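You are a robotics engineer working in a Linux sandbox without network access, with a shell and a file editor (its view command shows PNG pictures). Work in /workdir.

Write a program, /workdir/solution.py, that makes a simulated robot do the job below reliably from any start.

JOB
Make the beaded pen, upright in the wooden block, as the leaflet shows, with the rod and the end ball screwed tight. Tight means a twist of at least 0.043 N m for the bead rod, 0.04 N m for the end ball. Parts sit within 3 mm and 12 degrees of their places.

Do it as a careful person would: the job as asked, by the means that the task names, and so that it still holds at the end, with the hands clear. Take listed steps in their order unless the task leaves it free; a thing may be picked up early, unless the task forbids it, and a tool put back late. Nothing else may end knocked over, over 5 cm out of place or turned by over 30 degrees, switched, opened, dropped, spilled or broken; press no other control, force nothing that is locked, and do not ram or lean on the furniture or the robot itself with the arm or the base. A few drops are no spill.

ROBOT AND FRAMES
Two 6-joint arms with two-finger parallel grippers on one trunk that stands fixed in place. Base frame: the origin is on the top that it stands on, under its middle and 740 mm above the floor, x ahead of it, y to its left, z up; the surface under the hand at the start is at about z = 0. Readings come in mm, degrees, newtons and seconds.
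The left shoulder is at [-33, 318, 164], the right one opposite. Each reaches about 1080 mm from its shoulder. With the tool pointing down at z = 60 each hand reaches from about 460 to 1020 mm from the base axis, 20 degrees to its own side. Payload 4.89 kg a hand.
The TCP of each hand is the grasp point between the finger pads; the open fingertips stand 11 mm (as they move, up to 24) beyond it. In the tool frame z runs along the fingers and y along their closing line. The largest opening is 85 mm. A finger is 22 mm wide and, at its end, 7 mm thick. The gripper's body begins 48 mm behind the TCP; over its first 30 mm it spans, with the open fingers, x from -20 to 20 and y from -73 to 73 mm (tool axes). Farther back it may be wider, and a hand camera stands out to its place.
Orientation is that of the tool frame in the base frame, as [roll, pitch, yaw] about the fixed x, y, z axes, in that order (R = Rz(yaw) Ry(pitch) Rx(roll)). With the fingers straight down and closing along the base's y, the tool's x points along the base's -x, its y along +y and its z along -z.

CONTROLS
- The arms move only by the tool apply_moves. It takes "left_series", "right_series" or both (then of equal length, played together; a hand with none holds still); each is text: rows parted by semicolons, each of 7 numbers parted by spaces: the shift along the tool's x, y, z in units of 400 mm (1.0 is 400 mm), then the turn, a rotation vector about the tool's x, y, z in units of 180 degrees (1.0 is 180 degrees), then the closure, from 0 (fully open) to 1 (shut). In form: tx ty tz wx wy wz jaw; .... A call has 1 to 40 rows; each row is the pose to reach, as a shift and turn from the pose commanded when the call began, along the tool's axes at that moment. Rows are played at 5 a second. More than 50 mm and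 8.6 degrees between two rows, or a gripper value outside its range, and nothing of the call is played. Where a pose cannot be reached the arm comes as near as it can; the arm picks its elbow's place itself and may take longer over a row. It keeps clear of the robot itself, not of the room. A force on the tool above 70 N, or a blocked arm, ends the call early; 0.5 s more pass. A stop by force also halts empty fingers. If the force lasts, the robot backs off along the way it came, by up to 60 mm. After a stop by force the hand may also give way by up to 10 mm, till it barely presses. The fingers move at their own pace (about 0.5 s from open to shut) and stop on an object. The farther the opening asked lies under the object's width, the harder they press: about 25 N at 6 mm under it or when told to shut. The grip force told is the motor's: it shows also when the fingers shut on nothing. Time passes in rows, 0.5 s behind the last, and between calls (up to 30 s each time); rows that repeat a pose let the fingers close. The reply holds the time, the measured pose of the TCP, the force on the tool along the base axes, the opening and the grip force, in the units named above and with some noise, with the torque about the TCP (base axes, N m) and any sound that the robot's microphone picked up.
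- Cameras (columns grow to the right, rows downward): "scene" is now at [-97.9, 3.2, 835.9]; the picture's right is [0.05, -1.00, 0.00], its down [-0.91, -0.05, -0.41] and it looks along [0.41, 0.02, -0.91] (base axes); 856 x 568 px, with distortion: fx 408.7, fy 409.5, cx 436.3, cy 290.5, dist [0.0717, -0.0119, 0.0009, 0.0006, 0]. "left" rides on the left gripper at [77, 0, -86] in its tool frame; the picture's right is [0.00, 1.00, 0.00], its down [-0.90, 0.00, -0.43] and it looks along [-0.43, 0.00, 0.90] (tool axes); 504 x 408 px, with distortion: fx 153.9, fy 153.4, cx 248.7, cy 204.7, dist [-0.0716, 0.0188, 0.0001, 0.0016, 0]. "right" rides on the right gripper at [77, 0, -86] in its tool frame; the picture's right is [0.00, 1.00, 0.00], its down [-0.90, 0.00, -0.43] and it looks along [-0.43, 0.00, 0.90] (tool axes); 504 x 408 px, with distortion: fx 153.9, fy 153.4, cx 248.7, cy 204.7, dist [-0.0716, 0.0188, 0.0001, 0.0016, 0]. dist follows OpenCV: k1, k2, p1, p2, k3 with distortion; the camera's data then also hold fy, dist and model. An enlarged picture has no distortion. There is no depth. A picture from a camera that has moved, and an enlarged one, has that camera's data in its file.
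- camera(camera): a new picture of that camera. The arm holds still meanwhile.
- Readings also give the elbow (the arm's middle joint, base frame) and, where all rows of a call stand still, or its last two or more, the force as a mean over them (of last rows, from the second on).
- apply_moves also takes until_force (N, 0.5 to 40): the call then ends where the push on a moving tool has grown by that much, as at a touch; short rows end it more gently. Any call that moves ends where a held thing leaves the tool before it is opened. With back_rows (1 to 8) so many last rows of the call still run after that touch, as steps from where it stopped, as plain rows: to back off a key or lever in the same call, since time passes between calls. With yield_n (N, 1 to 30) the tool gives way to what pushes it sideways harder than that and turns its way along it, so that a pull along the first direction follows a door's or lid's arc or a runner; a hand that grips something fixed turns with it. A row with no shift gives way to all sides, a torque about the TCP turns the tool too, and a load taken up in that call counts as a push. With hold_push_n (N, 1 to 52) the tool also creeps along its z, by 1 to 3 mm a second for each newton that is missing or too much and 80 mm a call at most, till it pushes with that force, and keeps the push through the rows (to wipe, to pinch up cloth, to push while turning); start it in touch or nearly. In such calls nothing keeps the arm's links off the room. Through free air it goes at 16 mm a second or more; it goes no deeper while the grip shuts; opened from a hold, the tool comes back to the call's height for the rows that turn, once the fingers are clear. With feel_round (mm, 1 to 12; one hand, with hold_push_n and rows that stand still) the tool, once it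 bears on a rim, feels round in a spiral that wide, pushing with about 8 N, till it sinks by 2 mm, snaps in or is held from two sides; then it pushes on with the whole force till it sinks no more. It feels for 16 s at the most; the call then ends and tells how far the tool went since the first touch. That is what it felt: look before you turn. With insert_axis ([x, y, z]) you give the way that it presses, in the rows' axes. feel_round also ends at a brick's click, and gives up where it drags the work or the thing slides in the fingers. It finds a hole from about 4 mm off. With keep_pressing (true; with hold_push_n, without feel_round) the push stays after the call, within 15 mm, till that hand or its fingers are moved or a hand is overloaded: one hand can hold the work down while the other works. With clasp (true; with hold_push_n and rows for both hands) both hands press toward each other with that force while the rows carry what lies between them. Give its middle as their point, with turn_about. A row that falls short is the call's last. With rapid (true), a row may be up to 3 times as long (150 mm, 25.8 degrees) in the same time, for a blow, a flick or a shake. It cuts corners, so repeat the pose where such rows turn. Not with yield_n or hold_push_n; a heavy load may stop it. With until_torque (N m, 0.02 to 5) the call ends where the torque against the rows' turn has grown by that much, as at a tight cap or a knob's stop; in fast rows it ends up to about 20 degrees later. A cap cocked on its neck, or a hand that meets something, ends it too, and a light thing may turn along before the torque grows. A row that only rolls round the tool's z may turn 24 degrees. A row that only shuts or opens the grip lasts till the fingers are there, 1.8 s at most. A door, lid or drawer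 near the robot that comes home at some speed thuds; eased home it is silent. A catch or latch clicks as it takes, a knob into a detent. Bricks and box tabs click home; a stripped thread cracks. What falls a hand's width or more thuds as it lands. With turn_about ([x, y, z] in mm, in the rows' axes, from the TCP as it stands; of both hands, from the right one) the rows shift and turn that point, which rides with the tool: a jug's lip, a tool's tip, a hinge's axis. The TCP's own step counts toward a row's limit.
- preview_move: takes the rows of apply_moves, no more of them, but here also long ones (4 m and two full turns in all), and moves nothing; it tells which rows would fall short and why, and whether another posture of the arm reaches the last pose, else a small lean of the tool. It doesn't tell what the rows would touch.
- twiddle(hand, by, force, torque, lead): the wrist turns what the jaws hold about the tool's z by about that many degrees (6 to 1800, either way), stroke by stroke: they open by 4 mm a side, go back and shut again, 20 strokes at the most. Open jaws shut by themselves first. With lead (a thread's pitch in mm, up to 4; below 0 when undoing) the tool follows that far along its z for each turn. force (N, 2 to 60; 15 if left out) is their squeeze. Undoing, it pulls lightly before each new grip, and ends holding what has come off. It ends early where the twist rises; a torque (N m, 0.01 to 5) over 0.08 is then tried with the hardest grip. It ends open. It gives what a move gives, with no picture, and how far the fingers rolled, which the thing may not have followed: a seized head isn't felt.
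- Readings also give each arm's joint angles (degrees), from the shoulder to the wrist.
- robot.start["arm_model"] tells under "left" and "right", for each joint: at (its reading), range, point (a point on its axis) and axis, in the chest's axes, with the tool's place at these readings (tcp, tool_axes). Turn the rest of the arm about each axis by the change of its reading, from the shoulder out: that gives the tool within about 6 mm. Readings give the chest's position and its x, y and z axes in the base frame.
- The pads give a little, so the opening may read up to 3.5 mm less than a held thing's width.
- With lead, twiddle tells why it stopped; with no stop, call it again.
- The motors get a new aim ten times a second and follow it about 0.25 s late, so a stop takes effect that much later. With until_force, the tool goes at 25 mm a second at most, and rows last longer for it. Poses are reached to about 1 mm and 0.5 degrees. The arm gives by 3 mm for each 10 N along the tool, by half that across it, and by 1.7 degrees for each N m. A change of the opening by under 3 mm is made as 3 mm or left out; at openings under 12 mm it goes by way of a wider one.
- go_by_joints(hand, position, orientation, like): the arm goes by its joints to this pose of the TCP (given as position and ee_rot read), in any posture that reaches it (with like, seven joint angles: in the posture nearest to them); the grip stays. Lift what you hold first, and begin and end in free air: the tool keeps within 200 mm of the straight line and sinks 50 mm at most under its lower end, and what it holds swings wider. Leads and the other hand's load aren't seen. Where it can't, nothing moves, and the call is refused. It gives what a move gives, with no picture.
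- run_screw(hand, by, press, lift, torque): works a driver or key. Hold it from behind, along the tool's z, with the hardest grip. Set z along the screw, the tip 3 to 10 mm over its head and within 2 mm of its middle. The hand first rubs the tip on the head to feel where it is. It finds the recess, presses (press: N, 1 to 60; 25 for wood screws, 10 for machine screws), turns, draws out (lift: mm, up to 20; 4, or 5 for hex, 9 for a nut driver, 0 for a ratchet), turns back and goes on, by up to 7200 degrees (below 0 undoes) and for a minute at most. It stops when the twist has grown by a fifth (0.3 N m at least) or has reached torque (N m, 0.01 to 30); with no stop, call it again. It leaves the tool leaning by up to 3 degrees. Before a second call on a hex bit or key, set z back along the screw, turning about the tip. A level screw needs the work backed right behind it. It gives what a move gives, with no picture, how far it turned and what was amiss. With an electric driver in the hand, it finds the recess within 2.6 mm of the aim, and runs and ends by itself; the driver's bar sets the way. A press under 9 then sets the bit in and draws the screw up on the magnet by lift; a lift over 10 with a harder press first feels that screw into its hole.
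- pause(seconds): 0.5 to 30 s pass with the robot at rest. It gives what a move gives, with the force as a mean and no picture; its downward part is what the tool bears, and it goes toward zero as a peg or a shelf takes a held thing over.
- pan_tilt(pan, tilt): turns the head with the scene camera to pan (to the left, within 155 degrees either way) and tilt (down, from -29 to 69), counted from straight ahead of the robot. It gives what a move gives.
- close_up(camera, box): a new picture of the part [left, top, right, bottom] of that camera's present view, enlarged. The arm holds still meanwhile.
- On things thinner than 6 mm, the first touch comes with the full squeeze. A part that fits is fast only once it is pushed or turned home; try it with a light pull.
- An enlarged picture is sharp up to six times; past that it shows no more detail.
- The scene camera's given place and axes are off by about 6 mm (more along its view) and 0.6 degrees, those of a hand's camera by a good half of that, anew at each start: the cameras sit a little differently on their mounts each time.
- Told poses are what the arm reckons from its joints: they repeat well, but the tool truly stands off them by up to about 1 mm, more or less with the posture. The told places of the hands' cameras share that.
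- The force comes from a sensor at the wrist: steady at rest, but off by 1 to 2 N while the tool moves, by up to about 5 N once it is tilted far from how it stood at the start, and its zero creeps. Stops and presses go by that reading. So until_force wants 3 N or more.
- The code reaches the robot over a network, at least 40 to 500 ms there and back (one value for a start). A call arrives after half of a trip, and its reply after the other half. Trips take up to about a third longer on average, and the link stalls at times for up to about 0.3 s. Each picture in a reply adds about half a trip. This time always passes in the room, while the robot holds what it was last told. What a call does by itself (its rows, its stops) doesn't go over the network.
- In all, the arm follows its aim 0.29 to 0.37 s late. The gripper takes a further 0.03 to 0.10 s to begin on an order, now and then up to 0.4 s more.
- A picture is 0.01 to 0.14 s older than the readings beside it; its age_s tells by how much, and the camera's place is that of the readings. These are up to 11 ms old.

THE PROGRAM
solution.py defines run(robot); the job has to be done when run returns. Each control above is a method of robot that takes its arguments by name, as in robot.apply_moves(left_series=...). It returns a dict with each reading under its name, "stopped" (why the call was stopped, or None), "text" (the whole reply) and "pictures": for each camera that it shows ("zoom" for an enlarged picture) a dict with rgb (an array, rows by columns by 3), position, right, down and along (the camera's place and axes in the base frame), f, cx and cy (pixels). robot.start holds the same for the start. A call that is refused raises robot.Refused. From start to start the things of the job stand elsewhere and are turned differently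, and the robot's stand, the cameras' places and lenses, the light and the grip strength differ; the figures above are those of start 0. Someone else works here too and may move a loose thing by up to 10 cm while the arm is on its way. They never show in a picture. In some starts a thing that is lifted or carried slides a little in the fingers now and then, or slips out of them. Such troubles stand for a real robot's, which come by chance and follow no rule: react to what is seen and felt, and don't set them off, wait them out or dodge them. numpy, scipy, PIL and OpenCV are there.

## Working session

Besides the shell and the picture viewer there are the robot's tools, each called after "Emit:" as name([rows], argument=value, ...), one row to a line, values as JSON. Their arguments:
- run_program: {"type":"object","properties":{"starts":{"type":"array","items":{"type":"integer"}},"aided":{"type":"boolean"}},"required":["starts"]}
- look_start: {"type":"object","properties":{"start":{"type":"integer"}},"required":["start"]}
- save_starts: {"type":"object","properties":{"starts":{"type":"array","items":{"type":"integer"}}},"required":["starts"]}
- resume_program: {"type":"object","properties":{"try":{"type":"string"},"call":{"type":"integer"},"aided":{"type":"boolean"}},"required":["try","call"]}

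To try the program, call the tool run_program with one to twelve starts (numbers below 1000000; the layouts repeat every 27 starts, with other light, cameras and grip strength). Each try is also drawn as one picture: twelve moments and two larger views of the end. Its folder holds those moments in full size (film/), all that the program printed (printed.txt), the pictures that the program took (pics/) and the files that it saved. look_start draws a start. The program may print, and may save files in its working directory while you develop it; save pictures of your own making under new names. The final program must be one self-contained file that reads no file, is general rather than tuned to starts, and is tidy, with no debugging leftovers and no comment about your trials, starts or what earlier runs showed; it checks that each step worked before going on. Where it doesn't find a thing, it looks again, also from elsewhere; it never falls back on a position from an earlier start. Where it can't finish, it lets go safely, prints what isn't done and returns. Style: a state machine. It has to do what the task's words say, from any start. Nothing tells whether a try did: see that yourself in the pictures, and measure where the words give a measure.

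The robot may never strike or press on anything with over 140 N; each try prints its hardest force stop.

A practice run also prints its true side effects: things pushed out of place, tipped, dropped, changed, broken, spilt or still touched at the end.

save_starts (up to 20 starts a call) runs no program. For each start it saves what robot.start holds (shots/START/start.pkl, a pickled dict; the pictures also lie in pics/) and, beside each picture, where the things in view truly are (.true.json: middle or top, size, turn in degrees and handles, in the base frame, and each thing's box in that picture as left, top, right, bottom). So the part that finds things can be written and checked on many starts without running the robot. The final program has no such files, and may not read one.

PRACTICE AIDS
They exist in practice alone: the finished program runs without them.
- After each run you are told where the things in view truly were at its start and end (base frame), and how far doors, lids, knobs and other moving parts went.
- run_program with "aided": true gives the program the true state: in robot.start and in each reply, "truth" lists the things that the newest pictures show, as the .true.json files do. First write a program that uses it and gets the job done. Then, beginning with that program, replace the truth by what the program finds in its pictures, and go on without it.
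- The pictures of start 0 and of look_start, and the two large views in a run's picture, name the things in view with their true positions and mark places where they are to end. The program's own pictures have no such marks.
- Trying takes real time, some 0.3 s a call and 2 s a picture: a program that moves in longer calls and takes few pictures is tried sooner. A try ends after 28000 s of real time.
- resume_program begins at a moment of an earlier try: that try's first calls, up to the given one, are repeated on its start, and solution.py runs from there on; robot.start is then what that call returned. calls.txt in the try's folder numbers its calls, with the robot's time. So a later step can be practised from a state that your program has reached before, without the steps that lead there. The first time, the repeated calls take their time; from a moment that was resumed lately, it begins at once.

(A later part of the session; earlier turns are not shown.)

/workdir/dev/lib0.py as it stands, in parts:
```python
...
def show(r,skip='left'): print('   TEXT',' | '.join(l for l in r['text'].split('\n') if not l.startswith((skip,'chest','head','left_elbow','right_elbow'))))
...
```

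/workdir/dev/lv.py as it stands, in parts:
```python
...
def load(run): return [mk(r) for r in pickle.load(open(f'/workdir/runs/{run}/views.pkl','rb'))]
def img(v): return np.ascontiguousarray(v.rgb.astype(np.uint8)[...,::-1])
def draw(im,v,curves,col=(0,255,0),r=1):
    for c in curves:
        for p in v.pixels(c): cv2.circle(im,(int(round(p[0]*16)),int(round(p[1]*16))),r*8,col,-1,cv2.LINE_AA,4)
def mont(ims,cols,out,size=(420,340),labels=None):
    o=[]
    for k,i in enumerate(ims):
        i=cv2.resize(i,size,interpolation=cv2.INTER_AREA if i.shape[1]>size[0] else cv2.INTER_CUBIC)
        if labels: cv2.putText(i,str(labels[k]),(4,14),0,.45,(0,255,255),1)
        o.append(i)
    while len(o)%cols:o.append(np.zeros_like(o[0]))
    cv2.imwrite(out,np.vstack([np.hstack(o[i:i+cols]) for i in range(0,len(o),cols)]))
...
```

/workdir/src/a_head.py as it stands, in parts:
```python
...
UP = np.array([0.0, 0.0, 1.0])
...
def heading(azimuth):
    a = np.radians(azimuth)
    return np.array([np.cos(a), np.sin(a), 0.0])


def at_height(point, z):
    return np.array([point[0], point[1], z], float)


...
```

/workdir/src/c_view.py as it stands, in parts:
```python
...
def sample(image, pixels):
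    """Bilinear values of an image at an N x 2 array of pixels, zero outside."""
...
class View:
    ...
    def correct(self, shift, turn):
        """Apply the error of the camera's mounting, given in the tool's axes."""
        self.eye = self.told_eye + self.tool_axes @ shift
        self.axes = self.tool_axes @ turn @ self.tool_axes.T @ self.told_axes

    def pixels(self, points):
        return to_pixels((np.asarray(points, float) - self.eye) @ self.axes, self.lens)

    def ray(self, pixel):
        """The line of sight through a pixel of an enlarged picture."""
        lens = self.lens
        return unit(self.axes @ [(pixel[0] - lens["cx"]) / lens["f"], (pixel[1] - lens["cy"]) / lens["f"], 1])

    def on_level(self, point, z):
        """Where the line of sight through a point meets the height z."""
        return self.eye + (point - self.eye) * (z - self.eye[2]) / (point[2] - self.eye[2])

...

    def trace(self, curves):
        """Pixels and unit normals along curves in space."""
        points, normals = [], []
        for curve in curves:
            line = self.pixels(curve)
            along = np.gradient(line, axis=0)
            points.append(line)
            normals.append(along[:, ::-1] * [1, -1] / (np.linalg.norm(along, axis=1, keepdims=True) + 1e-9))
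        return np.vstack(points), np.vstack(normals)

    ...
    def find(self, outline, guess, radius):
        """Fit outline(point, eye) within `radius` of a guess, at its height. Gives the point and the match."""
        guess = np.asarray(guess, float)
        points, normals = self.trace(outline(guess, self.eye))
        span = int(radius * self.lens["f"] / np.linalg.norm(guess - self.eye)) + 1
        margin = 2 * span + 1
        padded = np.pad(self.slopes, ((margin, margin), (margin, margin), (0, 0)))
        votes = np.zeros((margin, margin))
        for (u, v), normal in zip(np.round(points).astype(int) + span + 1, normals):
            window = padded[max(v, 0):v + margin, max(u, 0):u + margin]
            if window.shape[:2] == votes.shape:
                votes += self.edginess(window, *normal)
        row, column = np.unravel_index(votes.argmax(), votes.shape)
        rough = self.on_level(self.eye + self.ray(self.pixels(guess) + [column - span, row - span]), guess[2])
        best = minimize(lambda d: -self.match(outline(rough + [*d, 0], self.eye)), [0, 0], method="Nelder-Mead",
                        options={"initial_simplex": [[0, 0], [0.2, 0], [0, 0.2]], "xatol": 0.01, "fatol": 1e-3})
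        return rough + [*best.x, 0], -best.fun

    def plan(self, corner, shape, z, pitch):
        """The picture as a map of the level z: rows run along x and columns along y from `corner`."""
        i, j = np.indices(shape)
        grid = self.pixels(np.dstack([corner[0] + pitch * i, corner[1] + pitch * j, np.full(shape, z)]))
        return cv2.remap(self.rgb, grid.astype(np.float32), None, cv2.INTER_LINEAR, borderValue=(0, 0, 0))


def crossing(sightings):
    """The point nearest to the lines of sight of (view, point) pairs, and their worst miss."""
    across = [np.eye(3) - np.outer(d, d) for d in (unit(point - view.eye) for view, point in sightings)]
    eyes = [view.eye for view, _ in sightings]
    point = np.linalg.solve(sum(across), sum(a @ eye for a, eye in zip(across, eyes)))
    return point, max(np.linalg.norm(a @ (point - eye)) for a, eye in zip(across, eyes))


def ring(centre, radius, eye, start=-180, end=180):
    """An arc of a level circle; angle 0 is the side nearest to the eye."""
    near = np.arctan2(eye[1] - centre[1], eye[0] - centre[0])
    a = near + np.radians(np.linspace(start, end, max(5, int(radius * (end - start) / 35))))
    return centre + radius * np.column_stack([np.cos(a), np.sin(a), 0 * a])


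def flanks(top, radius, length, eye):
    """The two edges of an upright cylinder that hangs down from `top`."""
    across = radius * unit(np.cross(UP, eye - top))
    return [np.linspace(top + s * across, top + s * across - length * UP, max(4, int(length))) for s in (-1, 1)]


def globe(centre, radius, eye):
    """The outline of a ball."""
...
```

```bash
cd /workdir && cat > src/d_things.py <<'EOF'


# --------------------------------------------------------------------------- the things

BLOCK_SIZE, BLOCK_TOP, HOLE_RADIUS = (100, 100), 46.0, 6.45
BOARD_SIZE, BOARD_TOP = (160, 180), 18.0
RACK_SIZE, RACK_PLACE, RACK_TOP = (110, 30), (0, 41), 48.0
MAP_CORNER, MAP_SHAPE, MAP_PITCH = np.array([-30.0, -570.0]), (200, 370), 3.0


def on_board(board, seat, z):
    """A place given along a board's own sides."""
    centre, turn = board
    return at_height(centre, z) + seat[0] * heading(turn) + seat[1] * heading(turn + 90)


def tones(view, z):
    """A map of the level z, as the logarithm of each colour against that of the table; and the table's."""
    plan = view.plan(MAP_CORNER, MAP_SHAPE, z, MAP_PITCH) + 3
    table = np.median(plan[plan.min(axis=2) > 3], axis=0)
    return np.log(plan / table), table


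def rectangles(field, size, count):
    """The best (score, centre, turn) of rectangles on a map that is 1 inside them and 0 around them."""
    half = np.array(size) / 2
    span = int(np.hypot(*half + 16) / MAP_PITCH)
    offsets = MAP_PITCH * np.dstack(np.mgrid[-span:span + 1, -span:span + 1])
    turns = np.arange(0, 90 if size[0] == size[1] else 180, 3)
    scores = []
    for turn in turns:
        own = offsets @ np.array([heading(turn)[:2], heading(turn + 90)[:2]]).T
        masks = [(np.abs(own) < half - 3).all(axis=2) * 1.0]
        masks[0] /= masks[0].sum()
        for axis in (0, 1):
            for sign in (-1, 1):
                beyond = sign * own[..., axis] - half[axis]
                strip = (np.abs(own[..., 1 - axis]) < half[1 - axis] - 4) * beyond * np.exp(-(beyond / 7) ** 2)
                masks.append(np.maximum(-strip, 0) / -strip[strip < 0].sum() - np.maximum(strip, 0) / strip[strip > 0].sum())
        filled, *sides = [cv2.filter2D(field, -1, mask.astype(np.float32)) for mask in masks]
        scores.append(filled * (np.mean(sides, axis=0) + 0.5 * np.min(sides, axis=0)) / 1.5)
    best, found = np.max(scores, axis=0), []
    for _ in range(count):
        i, j = np.unravel_index(best.argmax(), best.shape)
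        turn = turns[np.argmax([score[i, j] for score in scores])]
        found.append((float(best[i, j]), at_height(MAP_CORNER + MAP_PITCH * np.array([i, j]), 0), float(turn)))
        cv2.circle(best, (int(j), int(i)), int(0.8 * min(size) / MAP_PITCH), 0, -1)
    return found


def survey(view):
    """The (centre, turn) of those of "block", "parts" and "beads" that a picture from high up shows."""
    tone, table = tones(view, BLOCK_TOP)
    wood = np.clip((tone[..., 0] - tone[..., 2]) / 0.5, 0, 1)
    score, centre, turn = rectangles(wood, BLOCK_SIZE, 1)[0]
    layout = {"block": (centre, turn)} if score > 0.25 else {}
    print('   block', round(score, 2), centre, turn)
    tone, _ = tones(view, BOARD_TOP / 2)
    dark = np.clip(-tone.max(axis=2) / 0.8, 0, 1) + np.clip((tone[..., 0] - tone[..., 2]) / 0.5, 0, 1) * 0
    for score, centre, turn in rectangles(dark, np.add(BOARD_SIZE, 6), 3)[::-1]:
        rack = {}
        for way in (turn, turn + 180):
            line = [on_board((centre, way), (x, RACK_PLACE[1]), 0)[:2] for x in range(-45, 46, 5)]
            rack[way] = float(sample(wood[..., None], (np.array(line) - MAP_CORNER)[:, ::-1] / MAP_PITCH).mean())
        way = max(rack, key=rack.get)
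        print('   board', round(score, 2), centre, way, round(rack[way], 2))
        if score > 0.2:
            layout["parts" if rack[way] > 0.4 else "beads"] = (centre, way)
    return layout, table
EOF
cat > /tmp/a.py <<'EOF'
exec(open('/workdir/dev/lv.py').read())
import time
ims=[]
for run in ('016_start16','016_start2','016_start19'):
  for v in load(run):
    if v.tag=='survey':
        t=time.time(); survey(v); print(run,round(time.time()-t,1),[(t['name'][:9],t['centre'][:2],t['yaw']) for t in v.r['truth'] if 'block' in t['name'] or 'board' in t['name'] or 'teal' in t['name']])
        tone,tb=tones(v,9); pl=v.plan(MAP_CORNER,MAP_SHAPE,9,3)
        ims+=[pl[...,::-1].astype(np.uint8)]+[np.dstack([(255*f).astype(np.uint8)]*3) for f in (np.clip(-tone.max(axis=2)/.8,0,1),np.clip((tone[...,0]-tone[...,2])/.5,0,1))]
mont(ims,3,'/workdir/tmp/a.png',(555,300))
EOF
python3 /tmp/a.py
```

```text
   block 0.32 [129. -54.   0.] 72.0
   board 0.13 [ 66. 435.   0.] 162.0 0.0
   board 0.23 [183. 174.   0.] 252.0 0.86
   board 0.39 [ 198. -249.    0.] 258.0 0.0
016_start16 1.6 [('wooden pe', [128.0, -57.0], -110.0), ('big teal ', [199.0, -251.0], -101.0), ('pen parts', [181.0, 170.0], -108.0)]
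   block 0.35 [567. 252.   0.] 6.0
   board 0.11 [   0. -525.    0.] 78.0 0.0
   board 0.25 [ 198. -255.    0.] 78.0 0.0
   board 0.37 [177. 165.   0.] 252.0 0.88
016_start16 1.5 [('wooden pe', [128.0, -57.0], -110.0), ('big teal ', [199.0, -251.0], -101.0), ('pen parts', [181.0, 170.0], -108.0)]
   block 0.63 [ 171. -171.    0.] 84.0
   board 0.1 [ 63. 438.   0.] 30.0 0.0
   board 0.1 [ -12. -531.    0.] 78.0 0.0
   board 0.15 [264.  33.   0.] 294.0 0.83
016_start2 1.5 [('wooden pe', [171.0, -177.0], -95.0), ('big teal ', [234.0, -344.0], -85.0), ('pen parts', [262.0, 32.0], -65.0)]
   block 0.61 [ 300. -114.    0.] 6.0
   board 0.13 [-24. 369.   0.] 315.0 0.04
   board 0.17 [333. 102.   0.] 258.0 0.74
   board 0.17 [ 384. -285.    0.] 258.0 0.1
016_start19 1.5 [('wooden pe', [297.0, -113.0], -83.0), ('big teal ', [380.0, -281.0], -103.0), ('pen parts', [327.0, 107.0], -102.0)]
```

View /workdir/tmp/a.png

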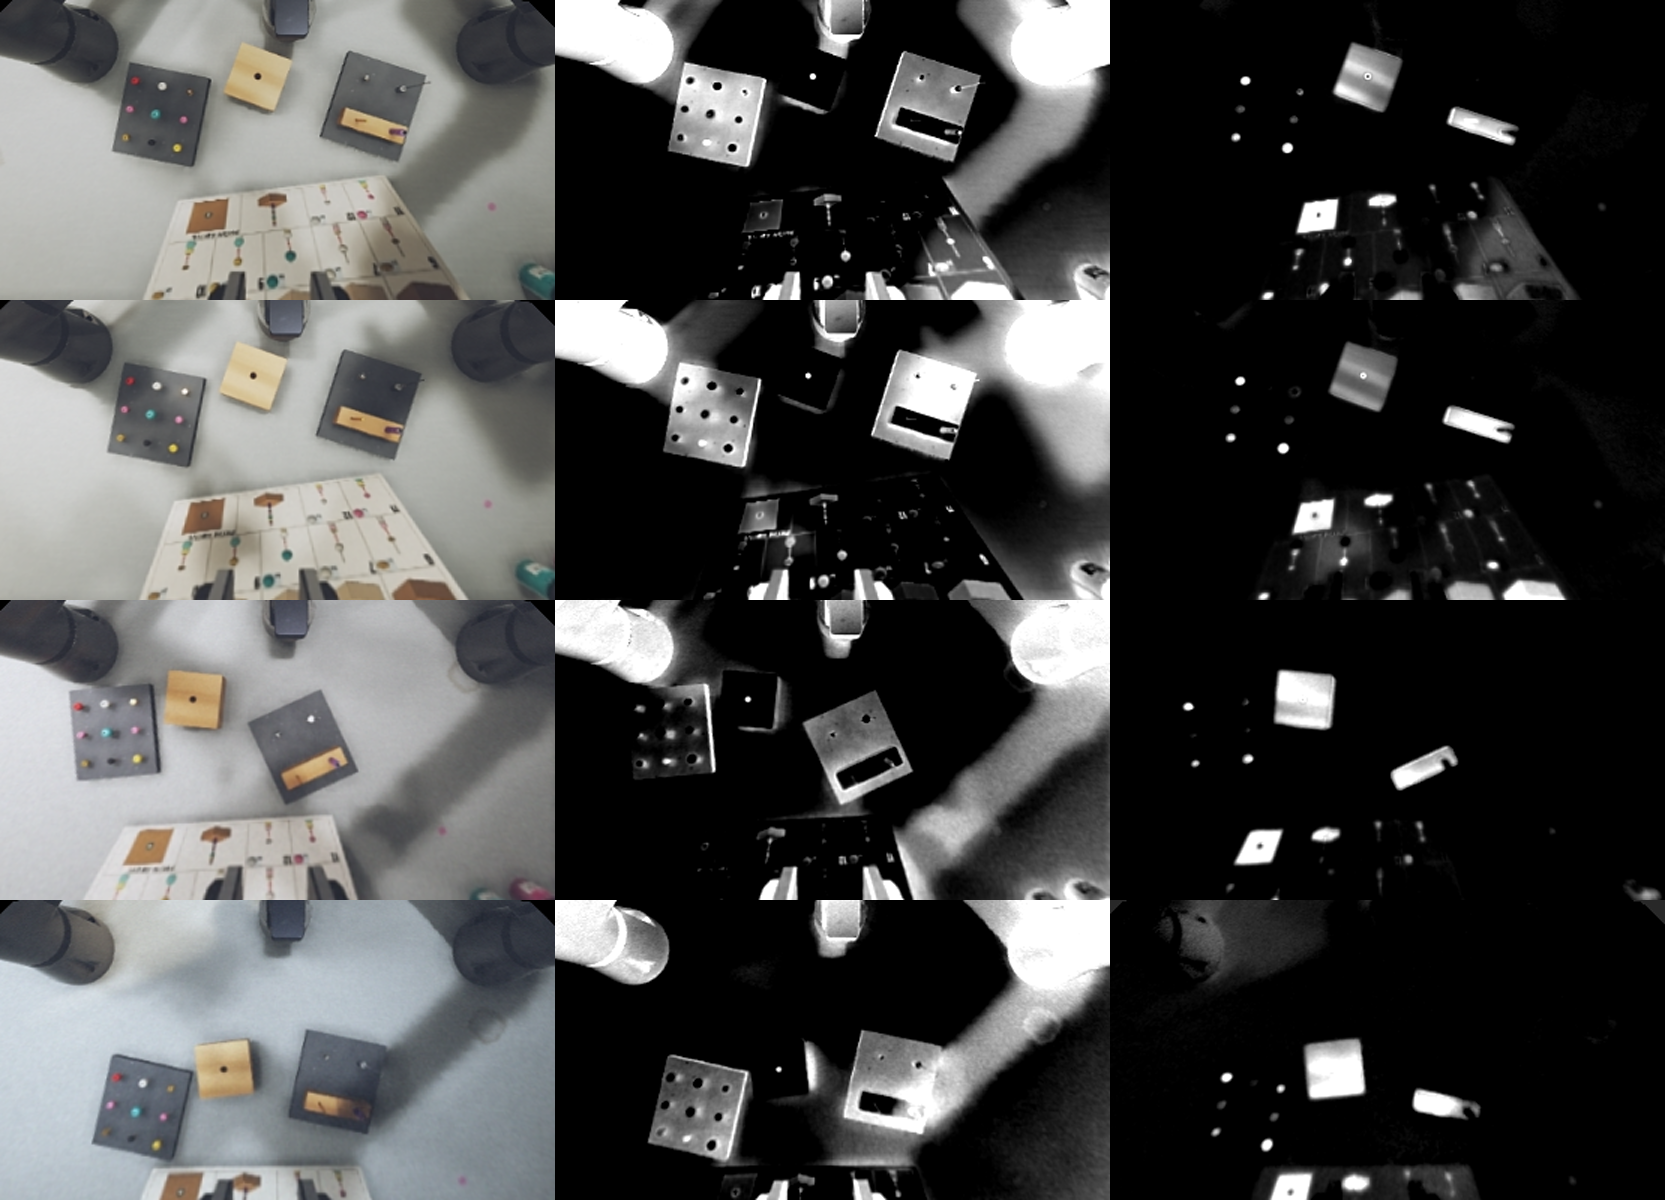

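```bash
cd /workdir && cat > src/d_things.py <<'EOF'


# --------------------------------------------------------------------------- the things

BLOCK_SIZE, BLOCK_TOP, HOLE_RADIUS = (100, 100), 46.0, 6.45
BOARD_SIZE, BOARD_TOP = (160, 180), 18.0
RACK_OFFSET, RACK_TOP = 41.0, 48.0
MAP_CORNER, MAP_SHAPE, MAP_PITCH = np.array([-30.0, -570.0]), (200, 370), 3.0


def on_board(board, seat, z):
    """A place given along the sides of a board, which is a centre and a turn."""
    centre, turn = board
    return at_height(centre, z) + seat[0] * heading(turn) + seat[1] * heading(turn + 90)


def warmth(rgb):
    return np.log(rgb[..., 0] + 8) - np.log(rgb[..., 2] + 8)


def darkness(rgb):
    return -np.log(rgb.max(axis=-1) + 8)


def boxes(view, quality, size, top, count):
    """The best (score, centre, turn) of boxes on the table whose colour has more of a quality than the table."""
    slopes = []
    for z in (top, 0.0):
        field = cv2.GaussianBlur(quality(view.plan(MAP_CORNER, MAP_SHAPE, z, MAP_PITCH)), (0, 0), 0.7)
        slope = np.dstack(np.gradient(field))
        slopes.append(slope / (np.linalg.norm(slope, axis=2, keepdims=True) + 0.06))
    span = int(np.hypot(*size) / 2 / MAP_PITCH) + 2
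    offsets = MAP_PITCH * np.dstack(np.mgrid[-span:span + 1, -span:span + 1])
    turns = np.arange(0, 90 if size[0] == size[1] else 180, 2.5)
    scores = []
    for turn in turns:
        sides = []
        for side in range(4):
            outward, along = heading(turn + 90 * side)[:2], heading(turn + 90 * side + 90)[:2]
            line = (np.maximum(MAP_PITCH - np.abs(offsets @ outward - size[side % 2] / 2), 0)
                    * (np.abs(offsets @ along) < size[1 - side % 2] / 2 - 4))
            sides.append(np.maximum(*(cv2.filter2D(np.float32(slope @ -outward), -1, np.float32(line / line.sum()),
                                                   borderType=cv2.BORDER_CONSTANT) for slope in slopes)))
        scores.append((np.mean(sides, axis=0) + np.min(sides, axis=0)) / 2)
    best, found = np.max(scores, axis=0), []
    for _ in range(count):
        i, j = np.unravel_index(best.argmax(), best.shape)
        turn = turns[np.argmax([score[i, j] for score in scores])]
        found.append((float(best[i, j]), at_height(MAP_CORNER + MAP_PITCH * np.array([i, j]), 0), float(turn)))
        cv2.circle(best, (int(j), int(i)), int(0.8 * min(size) / MAP_PITCH), 0, -1)
    return found


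def survey(view):
    """The centre and turn of those of "block", "parts" and "beads" that a picture from high up shows."""
    print('  ', [(round(s,2),c[:2],t) for s,c,t in boxes(view, warmth, BLOCK_SIZE, BLOCK_TOP, 2)])
    layout = {"block": (centre, turn) for score, centre, turn in boxes(view, warmth, BLOCK_SIZE, BLOCK_TOP, 1)
              if score > 0.3}
    for score, centre, turn in boxes(view, darkness, BOARD_SIZE, BOARD_TOP, 3)[::-1]:
        one, other = (np.median(warmth(sample(view.rgb, view.pixels(
            [on_board((centre, turn), (x, y), RACK_TOP) for x in range(-48, 49, 4)]))))
            for y in (RACK_OFFSET, -RACK_OFFSET))
        print('   board', round(score, 2), centre[:2], turn, round(one-other, 2))
        if score > 0.25:
            layout["parts" if abs(one - other) > 0.25 else "beads"] = (centre, turn + 180 * (other > one))
    return layout
EOF
cat > /tmp/a.py <<'EOF'
exec(open('/workdir/dev/lv.py').read())
import time
for run in ('016_start16','016_start2','016_start19'):
  for v in load(run):
    if v.tag=='survey':
        t=time.time(); survey(v); print(run,round(time.time()-t,1),[(t['name'][:9],t['centre'][:2],t['yaw']%180) for t in v.r['truth'] if 'block' in t['name'] or 'board' in t['name'] or 'teal' in t['name']])
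EOF
python3 /tmp/a.py
```

```text
   [(0.54, array([129., -51.]), 70.0), (0.21, array([ 402., -153.]), 2.5)]
   board 0.26 [ 63. 441.] 157.5 -0.03
   board 0.73 [183. 171.] 72.5 -0.51
   board 0.76 [ 198. -246.] 80.0 -0.05
016_start16 3.4 [('wooden pe', [128.0, -57.0], 70.0), ('big teal ', [199.0, -251.0], 79.0), ('pen parts', [181.0, 170.0], 72.0)]
   [(0.47, array([126., -60.]), 70.0), (0.2, array([537., 252.]), 40.0)]
   board 0.23 [459. -99.] 97.5 0.1
   board 0.69 [ 198. -255.] 80.0 -0.03
   board 0.7 [180. 165.] 72.5 -0.73
016_start16 3.5 [('wooden pe', [128.0, -57.0], 70.0), ('big teal ', [199.0, -251.0], 79.0), ('pen parts', [181.0, 170.0], 72.0)]
   [(0.65, array([ 171., -174.]), 85.0), (0.32, array([ 459., -267.]), 85.0)]
   board 0.24 [  78. -348.] 92.5 0.0
   board 0.4 [ 234. -339.] 95.0 0.0
   board 0.7 [261.  33.] 115.0 -0.53
016_start2 3.3 [('wooden pe', [171.0, -177.0], 85.0), ('big teal ', [234.0, -344.0], 95.0), ('pen parts', [262.0, 32.0], 115.0)]
   [(0.62, array([ 300., -117.]), 7.5), (0.2, array([ 513., -225.]), 87.5)]
   board 0.21 [ 72. 432.] 170.0 -0.02
   board 0.48 [330. 102.] 77.5 -0.67
   board 0.71 [ 381. -282.] 77.5 -0.01
016_start19 3.4 [('wooden pe', [297.0, -113.0], 97.0), ('big teal ', [380.0, -281.0], 77.0), ('pen parts', [327.0, 107.0], 78.0)]
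```

```bash
cd /workdir && python3 - <<'EOF'
s=open('src/c_view.py').read()
a=s.index("    def trace(self"); b=s.index("    def plan(self")
s=s[:a]+'''    def trace(self, outline):
        """Pixels, unit normals and weights along an outline: a list of (weight, curve in space)."""
        points, normals, weights = [], [], []
        for weight, curve in outline:
            line = self.pixels(curve)
            along = np.gradient(line, axis=0)
            points.append(line)
            normals.append(along[:, ::-1] * [1, -1] / (np.linalg.norm(along, axis=1, keepdims=True) + 1e-9))
            weights.append(np.full(len(line), weight / len(line)))
        weights = np.concatenate(weights)
        return np.vstack(points), np.vstack(normals), weights / weights[weights > 0].sum()

    @staticmethod
    def edginess(slopes, nx, ny):
        """0 to 1: how clearly an edge with that normal shows."""
        gx, gy = slopes[..., :3], slopes[..., 3:]
        across = np.linalg.norm(gx * nx + gy * ny, axis=-1)
        along = np.linalg.norm(gx * ny - gy * nx, axis=-1)
        strength = np.maximum(across - along, 0)
        return strength / (strength + 0.25)

    def match(self, outline):
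        """Up to 1: how well the picture's edges follow an outline. Curves of negative weight must not show."""
        points, normals, weights = self.trace(outline)
        return float(weights @ self.edginess(sample(self.slopes, points), normals[:, :1], normals[:, 1:]))

    def find(self, shape, guess, radius):
        """Fit the outline shape(point, eye) within `radius` of a guess, at its height. Gives point and match."""
        guess = np.asarray(guess, float)
        points, normals, weights = self.trace(shape(guess, self.eye))
        span = int(radius * self.lens["f"] / np.linalg.norm(guess - self.eye)) + 1
        side = 2 * span + 1
        padded = np.pad(self.slopes, ((side, side), (side, side), (0, 0)))
        votes = np.zeros((side, side))
        for (u, v), normal, weight in zip(np.round(points).astype(int) + span + 1, normals, weights):
            window = padded[max(v, 0):v + side, max(u, 0):u + side]
            if window.shape[:2] == votes.shape:
                votes += weight * self.edginess(window, *normal)
        row, column = np.unravel_index(votes.argmax(), votes.shape)
        rough = self.on_level(self.eye + self.ray(self.pixels(guess) + [column - span, row - span]), guess[2])
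        best = minimize(lambda d: -self.match(shape(rough + [*d, 0], self.eye)), [0, 0], method="Nelder-Mead",
                        options={"initial_simplex": [[0, 0], [0.2, 0], [0, 0.2]], "xatol": 0.01, "fatol": 1e-3})
        return rough + [*best.x, 0], -best.fun

'''+s[b:]
s=s.replace('''    return [np.linspace(top + s * across, top + s * across - length * UP, max(4, int(length))) for s in (-1, 1)]''','''    return [np.linspace(top + s * across, top + s * across - length * UP, max(4, int(length))) for s in (-1, 1)]''')
open('src/c_view.py','w').write(s)
s=open('dev/lv.py').read()
s=s.replace("    for c in curves:\n        for p in v.pixels(c): cv2.circle(im,(int(round(p[0]*16)),int(round(p[1]*16))),r*8,col,-1,cv2.LINE_AA,4)","    for w,c in curves:\n        for p in v.pixels(c): cv2.circle(im,(int(round(((p[0]+.5)*k-.5-o[0])*16)),int(round(((p[1]+.5)*k-.5-o[1])*16))),r*12,col if w>0 else (0,0,255),-1,cv2.LINE_AA,4)").replace("r=1):","r=1,k=1,o=(0,0)):")
s+='''
def crop(v,p,outl=(),half=80,k=2.5,dy=0):
    c=v.pixels(p).astype(int)+[0,dy]; im=np.pad(img(v),((600,600),(600,600),(0,0)))[c[1]+600-half:c[1]+600+half,c[0]+600-half:c[0]+600+half]
    im=cv2.resize(im,None,fx=k,fy=k,interpolation=cv2.INTER_CUBIC); draw(im,v,outl,k=k,o=(c-half)*k); return im
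'''
open('dev/lv.py','w').write(s)
EOF
cat > /tmp/a.py <<'EOF'
exec(open('/workdir/dev/lv.py').read())
cal={'016_start16':{'left':[1.22,-3.99,-1.14,0.08,0.08,-0.17],'right':[0.01,0.93,-0.05,-0.22,-0.02,0.16]},'016_start2':{'left':[-0.8,-2.01,-1.77,0.28,0.23,-0.09]},'016_start19':{'left':[4.31,2.07,-1.05,-0.15,-0.02,0.01]}}
def fit(v,f,x0,P):
    p,s=v.find(lambda p,e:f(p,e,*x0),P,5)
    r=minimize(lambda x:-v.match(f(p+[x[0],x[1],0],v.eye,*x[2:])),[0,0,*x0],method='Nelder-Mead',options={'initial_simplex':np.r_[0,0,x0]+np.vstack([np.zeros(2+len(x0)),.15*np.eye(2+len(x0))])})
    return p+[*r.x[:2],0],r.x[2:],-r.fun
for run in cal:
  V=load(run); S={}
  for v in V:
    x=np.array(cal[run][v.hand]); v.correct(x[:3],Rotation.from_rotvec(np.radians(x[3:])).as_matrix())
    k=v.tag[0]
    if k[-4:]=='bead' or k[:4]=='pink':
        r0={'p':5.5,'w':6.5,'y':6.5,'b':8.5}[k[0]]
        p,x,s=fit(v,lambda p,e,r,h,q:[(2,globe(p,r,e)),(1,ring(p+h*UP,q,e,-90,90))],[r0,r0-1.2,1.45],v.tag[1])
    elif k[:4]=='gold':
        p,x,s=fit(v,lambda p,e,r,h,q,h2:[(2,ring(p,r,e)),(1,ring(p+h*UP,q,e)),(1,ring(p+h*UP,h2,e))],[5.5,.7,4.5,2.2],at_height(v.tag[1],29.3))
    elif k[:5]=='short':
        p,x,s=fit(v,lambda p,e,r,q,h,R:[(2,ring(p,r,e)),(1,ring(p,q,e)),(1,ring(p-h*UP,R,e,-100,100))],[4.45,3,7,6],v.tag[1])
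    elif k[:3]=='end':
        p,x,s=fit(v,lambda p,e,r,q:[(2,globe(p,r,e)),(1,ring(at_height(p,18),q,e,-90,90))],[5.9,3],at_height(v.tag[1],31.5))
    else: continue
    S.setdefault(k,[]).append((v,p))
    print(run[4:],k,p-v.tag[1],x,round(s,2),*(crossing(S[k]) if len(S[k])==2 else ()))
EOF
python3 /tmp/a.py
```

```text
start16 pink bead0 [-1.    0.09  0.  ] [6.22 4.36 1.57] 0.84
start16 pink bead0 [-0.48  0.65  0.  ] [6.2  3.68 1.4 ] 0.83 [ 207.79 -199.46   32.01] 0.11935909087303728
start16 gold spacer0 [-0.75  0.07  1.3 ] [6.03 1.17 5.   2.37] 0.73
start16 gold spacer0 [-0.6  -0.14  1.3 ] [6.   0.02 5.99 1.84] 0.8 [ 242.37 -312.09   29.17] 0.10815165197137994
start16 white bead [-0.72 -0.39  0.  ] [7.22 5.29 1.59] 0.9
start16 white bead [-0.35 -0.2   0.  ] [7.21 5.16 1.56] 0.9 [ 144.25 -240.17   32.51] 0.09721805938410473
start16 big teal bead [-0.69  0.1   0.  ] [8.95 7.1  1.56] 0.68
start16 big teal bead [-0.73  0.44  0.  ] [8.56 7.43 1.36] 0.65 [ 198.14 -250.62   34.38] 0.09636078919902653
start16 yellow bead [-0.87 -0.36  0.  ] [7.2  5.38 1.66] 0.8
start16 yellow bead [-0.45  0.17  0.  ] [7.15 4.88 1.51] 0.85 [ 261.91 -209.93   32.93] 0.08479321473166573
start16 gold spacer1 [-0.81 -0.26  1.3 ] [5.96 0.85 4.96 1.75] 0.75
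start16 pink bead1 [-0.66  0.01  0.  ] [6.22 4.02 1.47] 0.77
start16 short pen barrel [-0.14 -0.96  0.  ] [4.56 2.94 6.62 6.12] 0.65
start16 short pen barrel [ 0.01 -0.6   0.  ] [4.65 2.92 6.84 6.02] 0.67 [229.1  190.31  88.6 ] 0.12885253231982516
start16 end ball [-0.11 -1.14 -0.5 ] [5.63 3.02] 0.84
start16 end ball [-0.12 -1.45 -0.5 ] [5.63 3.03] 0.84 [126.75 149.59  31.87] 0.08118597284705237
start2 pink bead0 [ 0.53 -0.67  0.  ] [6.2  4.39 1.57] 0.78
start2 pink bead0 [ 0.41 -0.37  0.  ] [6.24 4.26 1.56] 0.78 [ 229.45 -292.46   31.12] 0.14142487495408804
start2 gold spacer0 [-0.   -0.67  1.3 ] [6.01 0.56 4.76 1.69] 0.68
start2 white bead [ 0.34 -1.55 -0.  ] [6.91 4.66 1.56] 0.65
start2 big teal bead [ 0.66 -0.41  0.  ] [8.92 7.07 1.52] 0.7
start2 yellow bead [ 0.29 -0.26  0.  ] [7.16 5.35 1.56] 0.79
start2 yellow bead [0.66 0.   0.  ] [7.15 4.79 1.51] 0.86 [ 284.21 -287.03   32.57] 0.1076226880256153
start2 gold spacer1 [-0.85 -1.53  1.3 ] [ 5.11 -0.    5.11  2.29] 0.83
start2 pink bead1 [ 0.52 -2.28  0.  ] [5.8  3.73 1.75] 0.66
start19 pink bead0 [0.56 0.45 0.  ] [6.08 4.03 1.56] 0.74
start19 pink bead0 [0.78 0.82 0.  ] [6.03 3.88 1.6 ] 0.86 [ 392.38 -230.29   31.58] 0.04696350028338009
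start19 gold spacer0 [0.27 0.15 1.3 ] [5.93 0.7  4.86 1.75] 0.65
start19 gold spacer0 [ 0.26 -0.04  1.3 ] [5.89 1.33 4.86 2.37] 0.72 [ 423.37 -344.01   29.06] 0.036431899808873326
start19 white bead [ 0.57 -0.55  0.  ] [7.1  5.13 1.57] 0.78
start19 white bead [ 0.53 -0.2   0.  ] [7.08 5.24 1.59] 0.89 [ 327.37 -269.27   32.4 ] 0.0865404566345881
start19 big teal bead [ 1.08 -0.31  0.  ] [8.79 6.95 1.56] 0.64
start19 big teal bead [ 0.72 -0.14  0.  ] [8.64 7.28 1.44] 0.74 [ 380.92 -281.2    33.98] 0.1736564225625714
start19 yellow bead [0.94 0.61 0.  ] [7.07 5.27 1.56] 0.79
start19 yellow bead [1.05 0.76 0.  ] [7.04 5.04 1.6 ] 0.86 [ 445.88 -242.28   32.23] 0.024162444077157515
start19 gold spacer1 [0.7  0.45 1.3 ] [5.88 1.36 4.87 2.37] 0.73
start19 pink bead1 [ 0.67 -0.13  0.  ] [6.06 3.94 1.56] 0.72
```

```bash
cd /workdir && cat > /tmp/a.py <<'EOF'
exec(open('/workdir/dev/lv.py').read())
import colorsys
cal={'016_start16':{'left':[1.22,-3.99,-1.14,0.08,0.08,-0.17],'right':[0.01,0.93,-0.05,-0.22,-0.02,0.16]},'016_start2':{'left':[-0.8,-2.01,-1.77,0.28,0.23,-0.09]},'016_start19':{'left':[4.31,2.07,-1.05,-0.15,-0.02,0.01]}}
def col(v,p,r,white):
    pts=np.vstack([globe(p,q*r,v.eye) for q in(.4,.55,.7)]); c=np.median(sample(v.rgb,v.pixels(pts)),0)/white
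    h,s,_=colorsys.rgb_to_hsv(*c); return '(%3d %.2f %.2f)'%(h*360,s,c.max())
for run in cal:
  V=load(run); S={}
  for v in V:
    x=np.array(cal[run][v.hand]); v.correct(x[:3],Rotation.from_rotvec(np.radians(x[3:])).as_matrix())
    k=v.tag[0]
    if v.hand!='left': continue
    if v.tag=='survey':
        pl=v.plan(MAP_CORNER,MAP_SHAPE,0,3); white=np.median(pl[pl.min(2)>0],0); print(run,white); sv=v
    elif k=='beadboard':
        for n,t in v.tag[1].items():
            if n[-4:]=='bead' or n[:4] in('pink','gold'): print('  ',n.ljust(14),'survey',col(sv,np.array(t['centre']),5,white),'board',col(v,np.array(t['centre']),6,white),'close',[col(w,w.tag[1],6,white) for w in V if w.tag[0]==n and not w.correct(x[:3],np.eye(3))])
EOF
python3 /tmp/a.py
```

```text
016_start16 [157.23 157.   147.16]
   pink bead0     survey (324 0.33 1.06) board (325 0.38 1.28) close ['(335 0.47 1.10)', '(334 0.48 1.07)']
   gold spacer0   survey ( 39 0.39 0.93) board ( 39 0.54 1.07) close ['( 30 0.58 0.83)', '( 34 0.60 0.88)']
   white bead     survey (259 0.03 1.23) board (253 0.03 1.32) close ['( 20 0.05 1.10)', '(249 0.03 1.20)']
   big teal bead  survey (186 0.47 0.91) board (184 0.53 1.05) close ['(182 0.47 0.82)', '(183 0.53 0.84)']
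   yellow bead    survey ( 50 0.54 1.20) board ( 48 0.66 1.23) close ['( 42 0.66 0.90)', '( 52 0.70 1.29)']
   gold spacer1   survey ( 21 0.20 0.64) board ( 45 0.57 1.24) close ['( 45 0.66 1.18)']
   pink bead1     survey (326 0.34 1.00) board (325 0.38 1.26) close ['(336 0.49 0.99)']
   black bead     survey (233 0.19 0.36) board (231 0.23 0.35) close []
   red bead       survey (352 0.61 0.88) board (354 0.71 1.06) close []
016_start2 [159.51 153.63 147.31]
   pink bead0     survey (310 0.21 1.19) board (280 0.14 1.67) close ['(331 0.45 1.20)', '(332 0.45 0.83)']
   gold spacer0   survey ( 46 0.28 0.92) board ( 49 0.49 1.40) close ['( 40 0.60 1.08)']
   white bead     survey (215 0.07 1.43) board (214 0.08 1.72) close ['(209 0.03 1.06)']
   big teal bead  survey (189 0.43 1.18) board (188 0.43 1.62) close ['(189 0.46 0.63)']
   yellow bead    survey ( 56 0.40 1.30) board ( 58 0.52 1.57) close ['( 40 0.56 0.87)', '( 59 0.40 1.53)']
   gold spacer1   survey ( 47 0.08 1.26) board (165 0.03 1.65) close ['( 57 0.23 1.48)']
   pink bead1     survey (308 0.23 0.94) board (302 0.21 1.51) close ['(331 0.46 1.14)']
   black bead     survey (230 0.16 0.47) board (230 0.18 0.51) close []
   red bead       survey (354 0.55 1.01) board (356 0.57 1.48) close []
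016_start19 [147.19 155.05 159.69]
   pink bead0     survey (331 0.30 1.19) board (328 0.32 1.44) close ['(342 0.51 0.93)', '(326 0.35 1.53)']
   gold spacer0   survey ( 30 0.27 0.78) board ( 37 0.53 1.00) close ['( 33 0.60 0.85)', '( 36 0.62 1.10)']
   white bead     survey ( 18 0.04 1.44) board ( 13 0.03 1.44) close ['( 33 0.13 1.05)', '( 14 0.03 1.53)']
   big teal bead  survey (182 0.39 1.22) board (183 0.47 1.15) close ['(179 0.42 0.67)', '(182 0.56 1.21)']
   yellow bead    survey ( 45 0.51 1.23) board ( 50 0.70 1.36) close ['( 37 0.63 1.00)', '( 53 0.71 1.43)']
   gold spacer1   survey ( 36 0.36 1.06) board ( 37 0.15 1.62) close ['( 35 0.63 1.05)']
   pink bead1     survey (326 0.26 1.28) board (326 0.32 1.43) close ['(341 0.50 0.90)']
   red bead       survey (356 0.59 1.19) board (357 0.66 1.32) close []
   black bead     survey (221 0.16 0.45) board (228 0.17 0.37) close []
```

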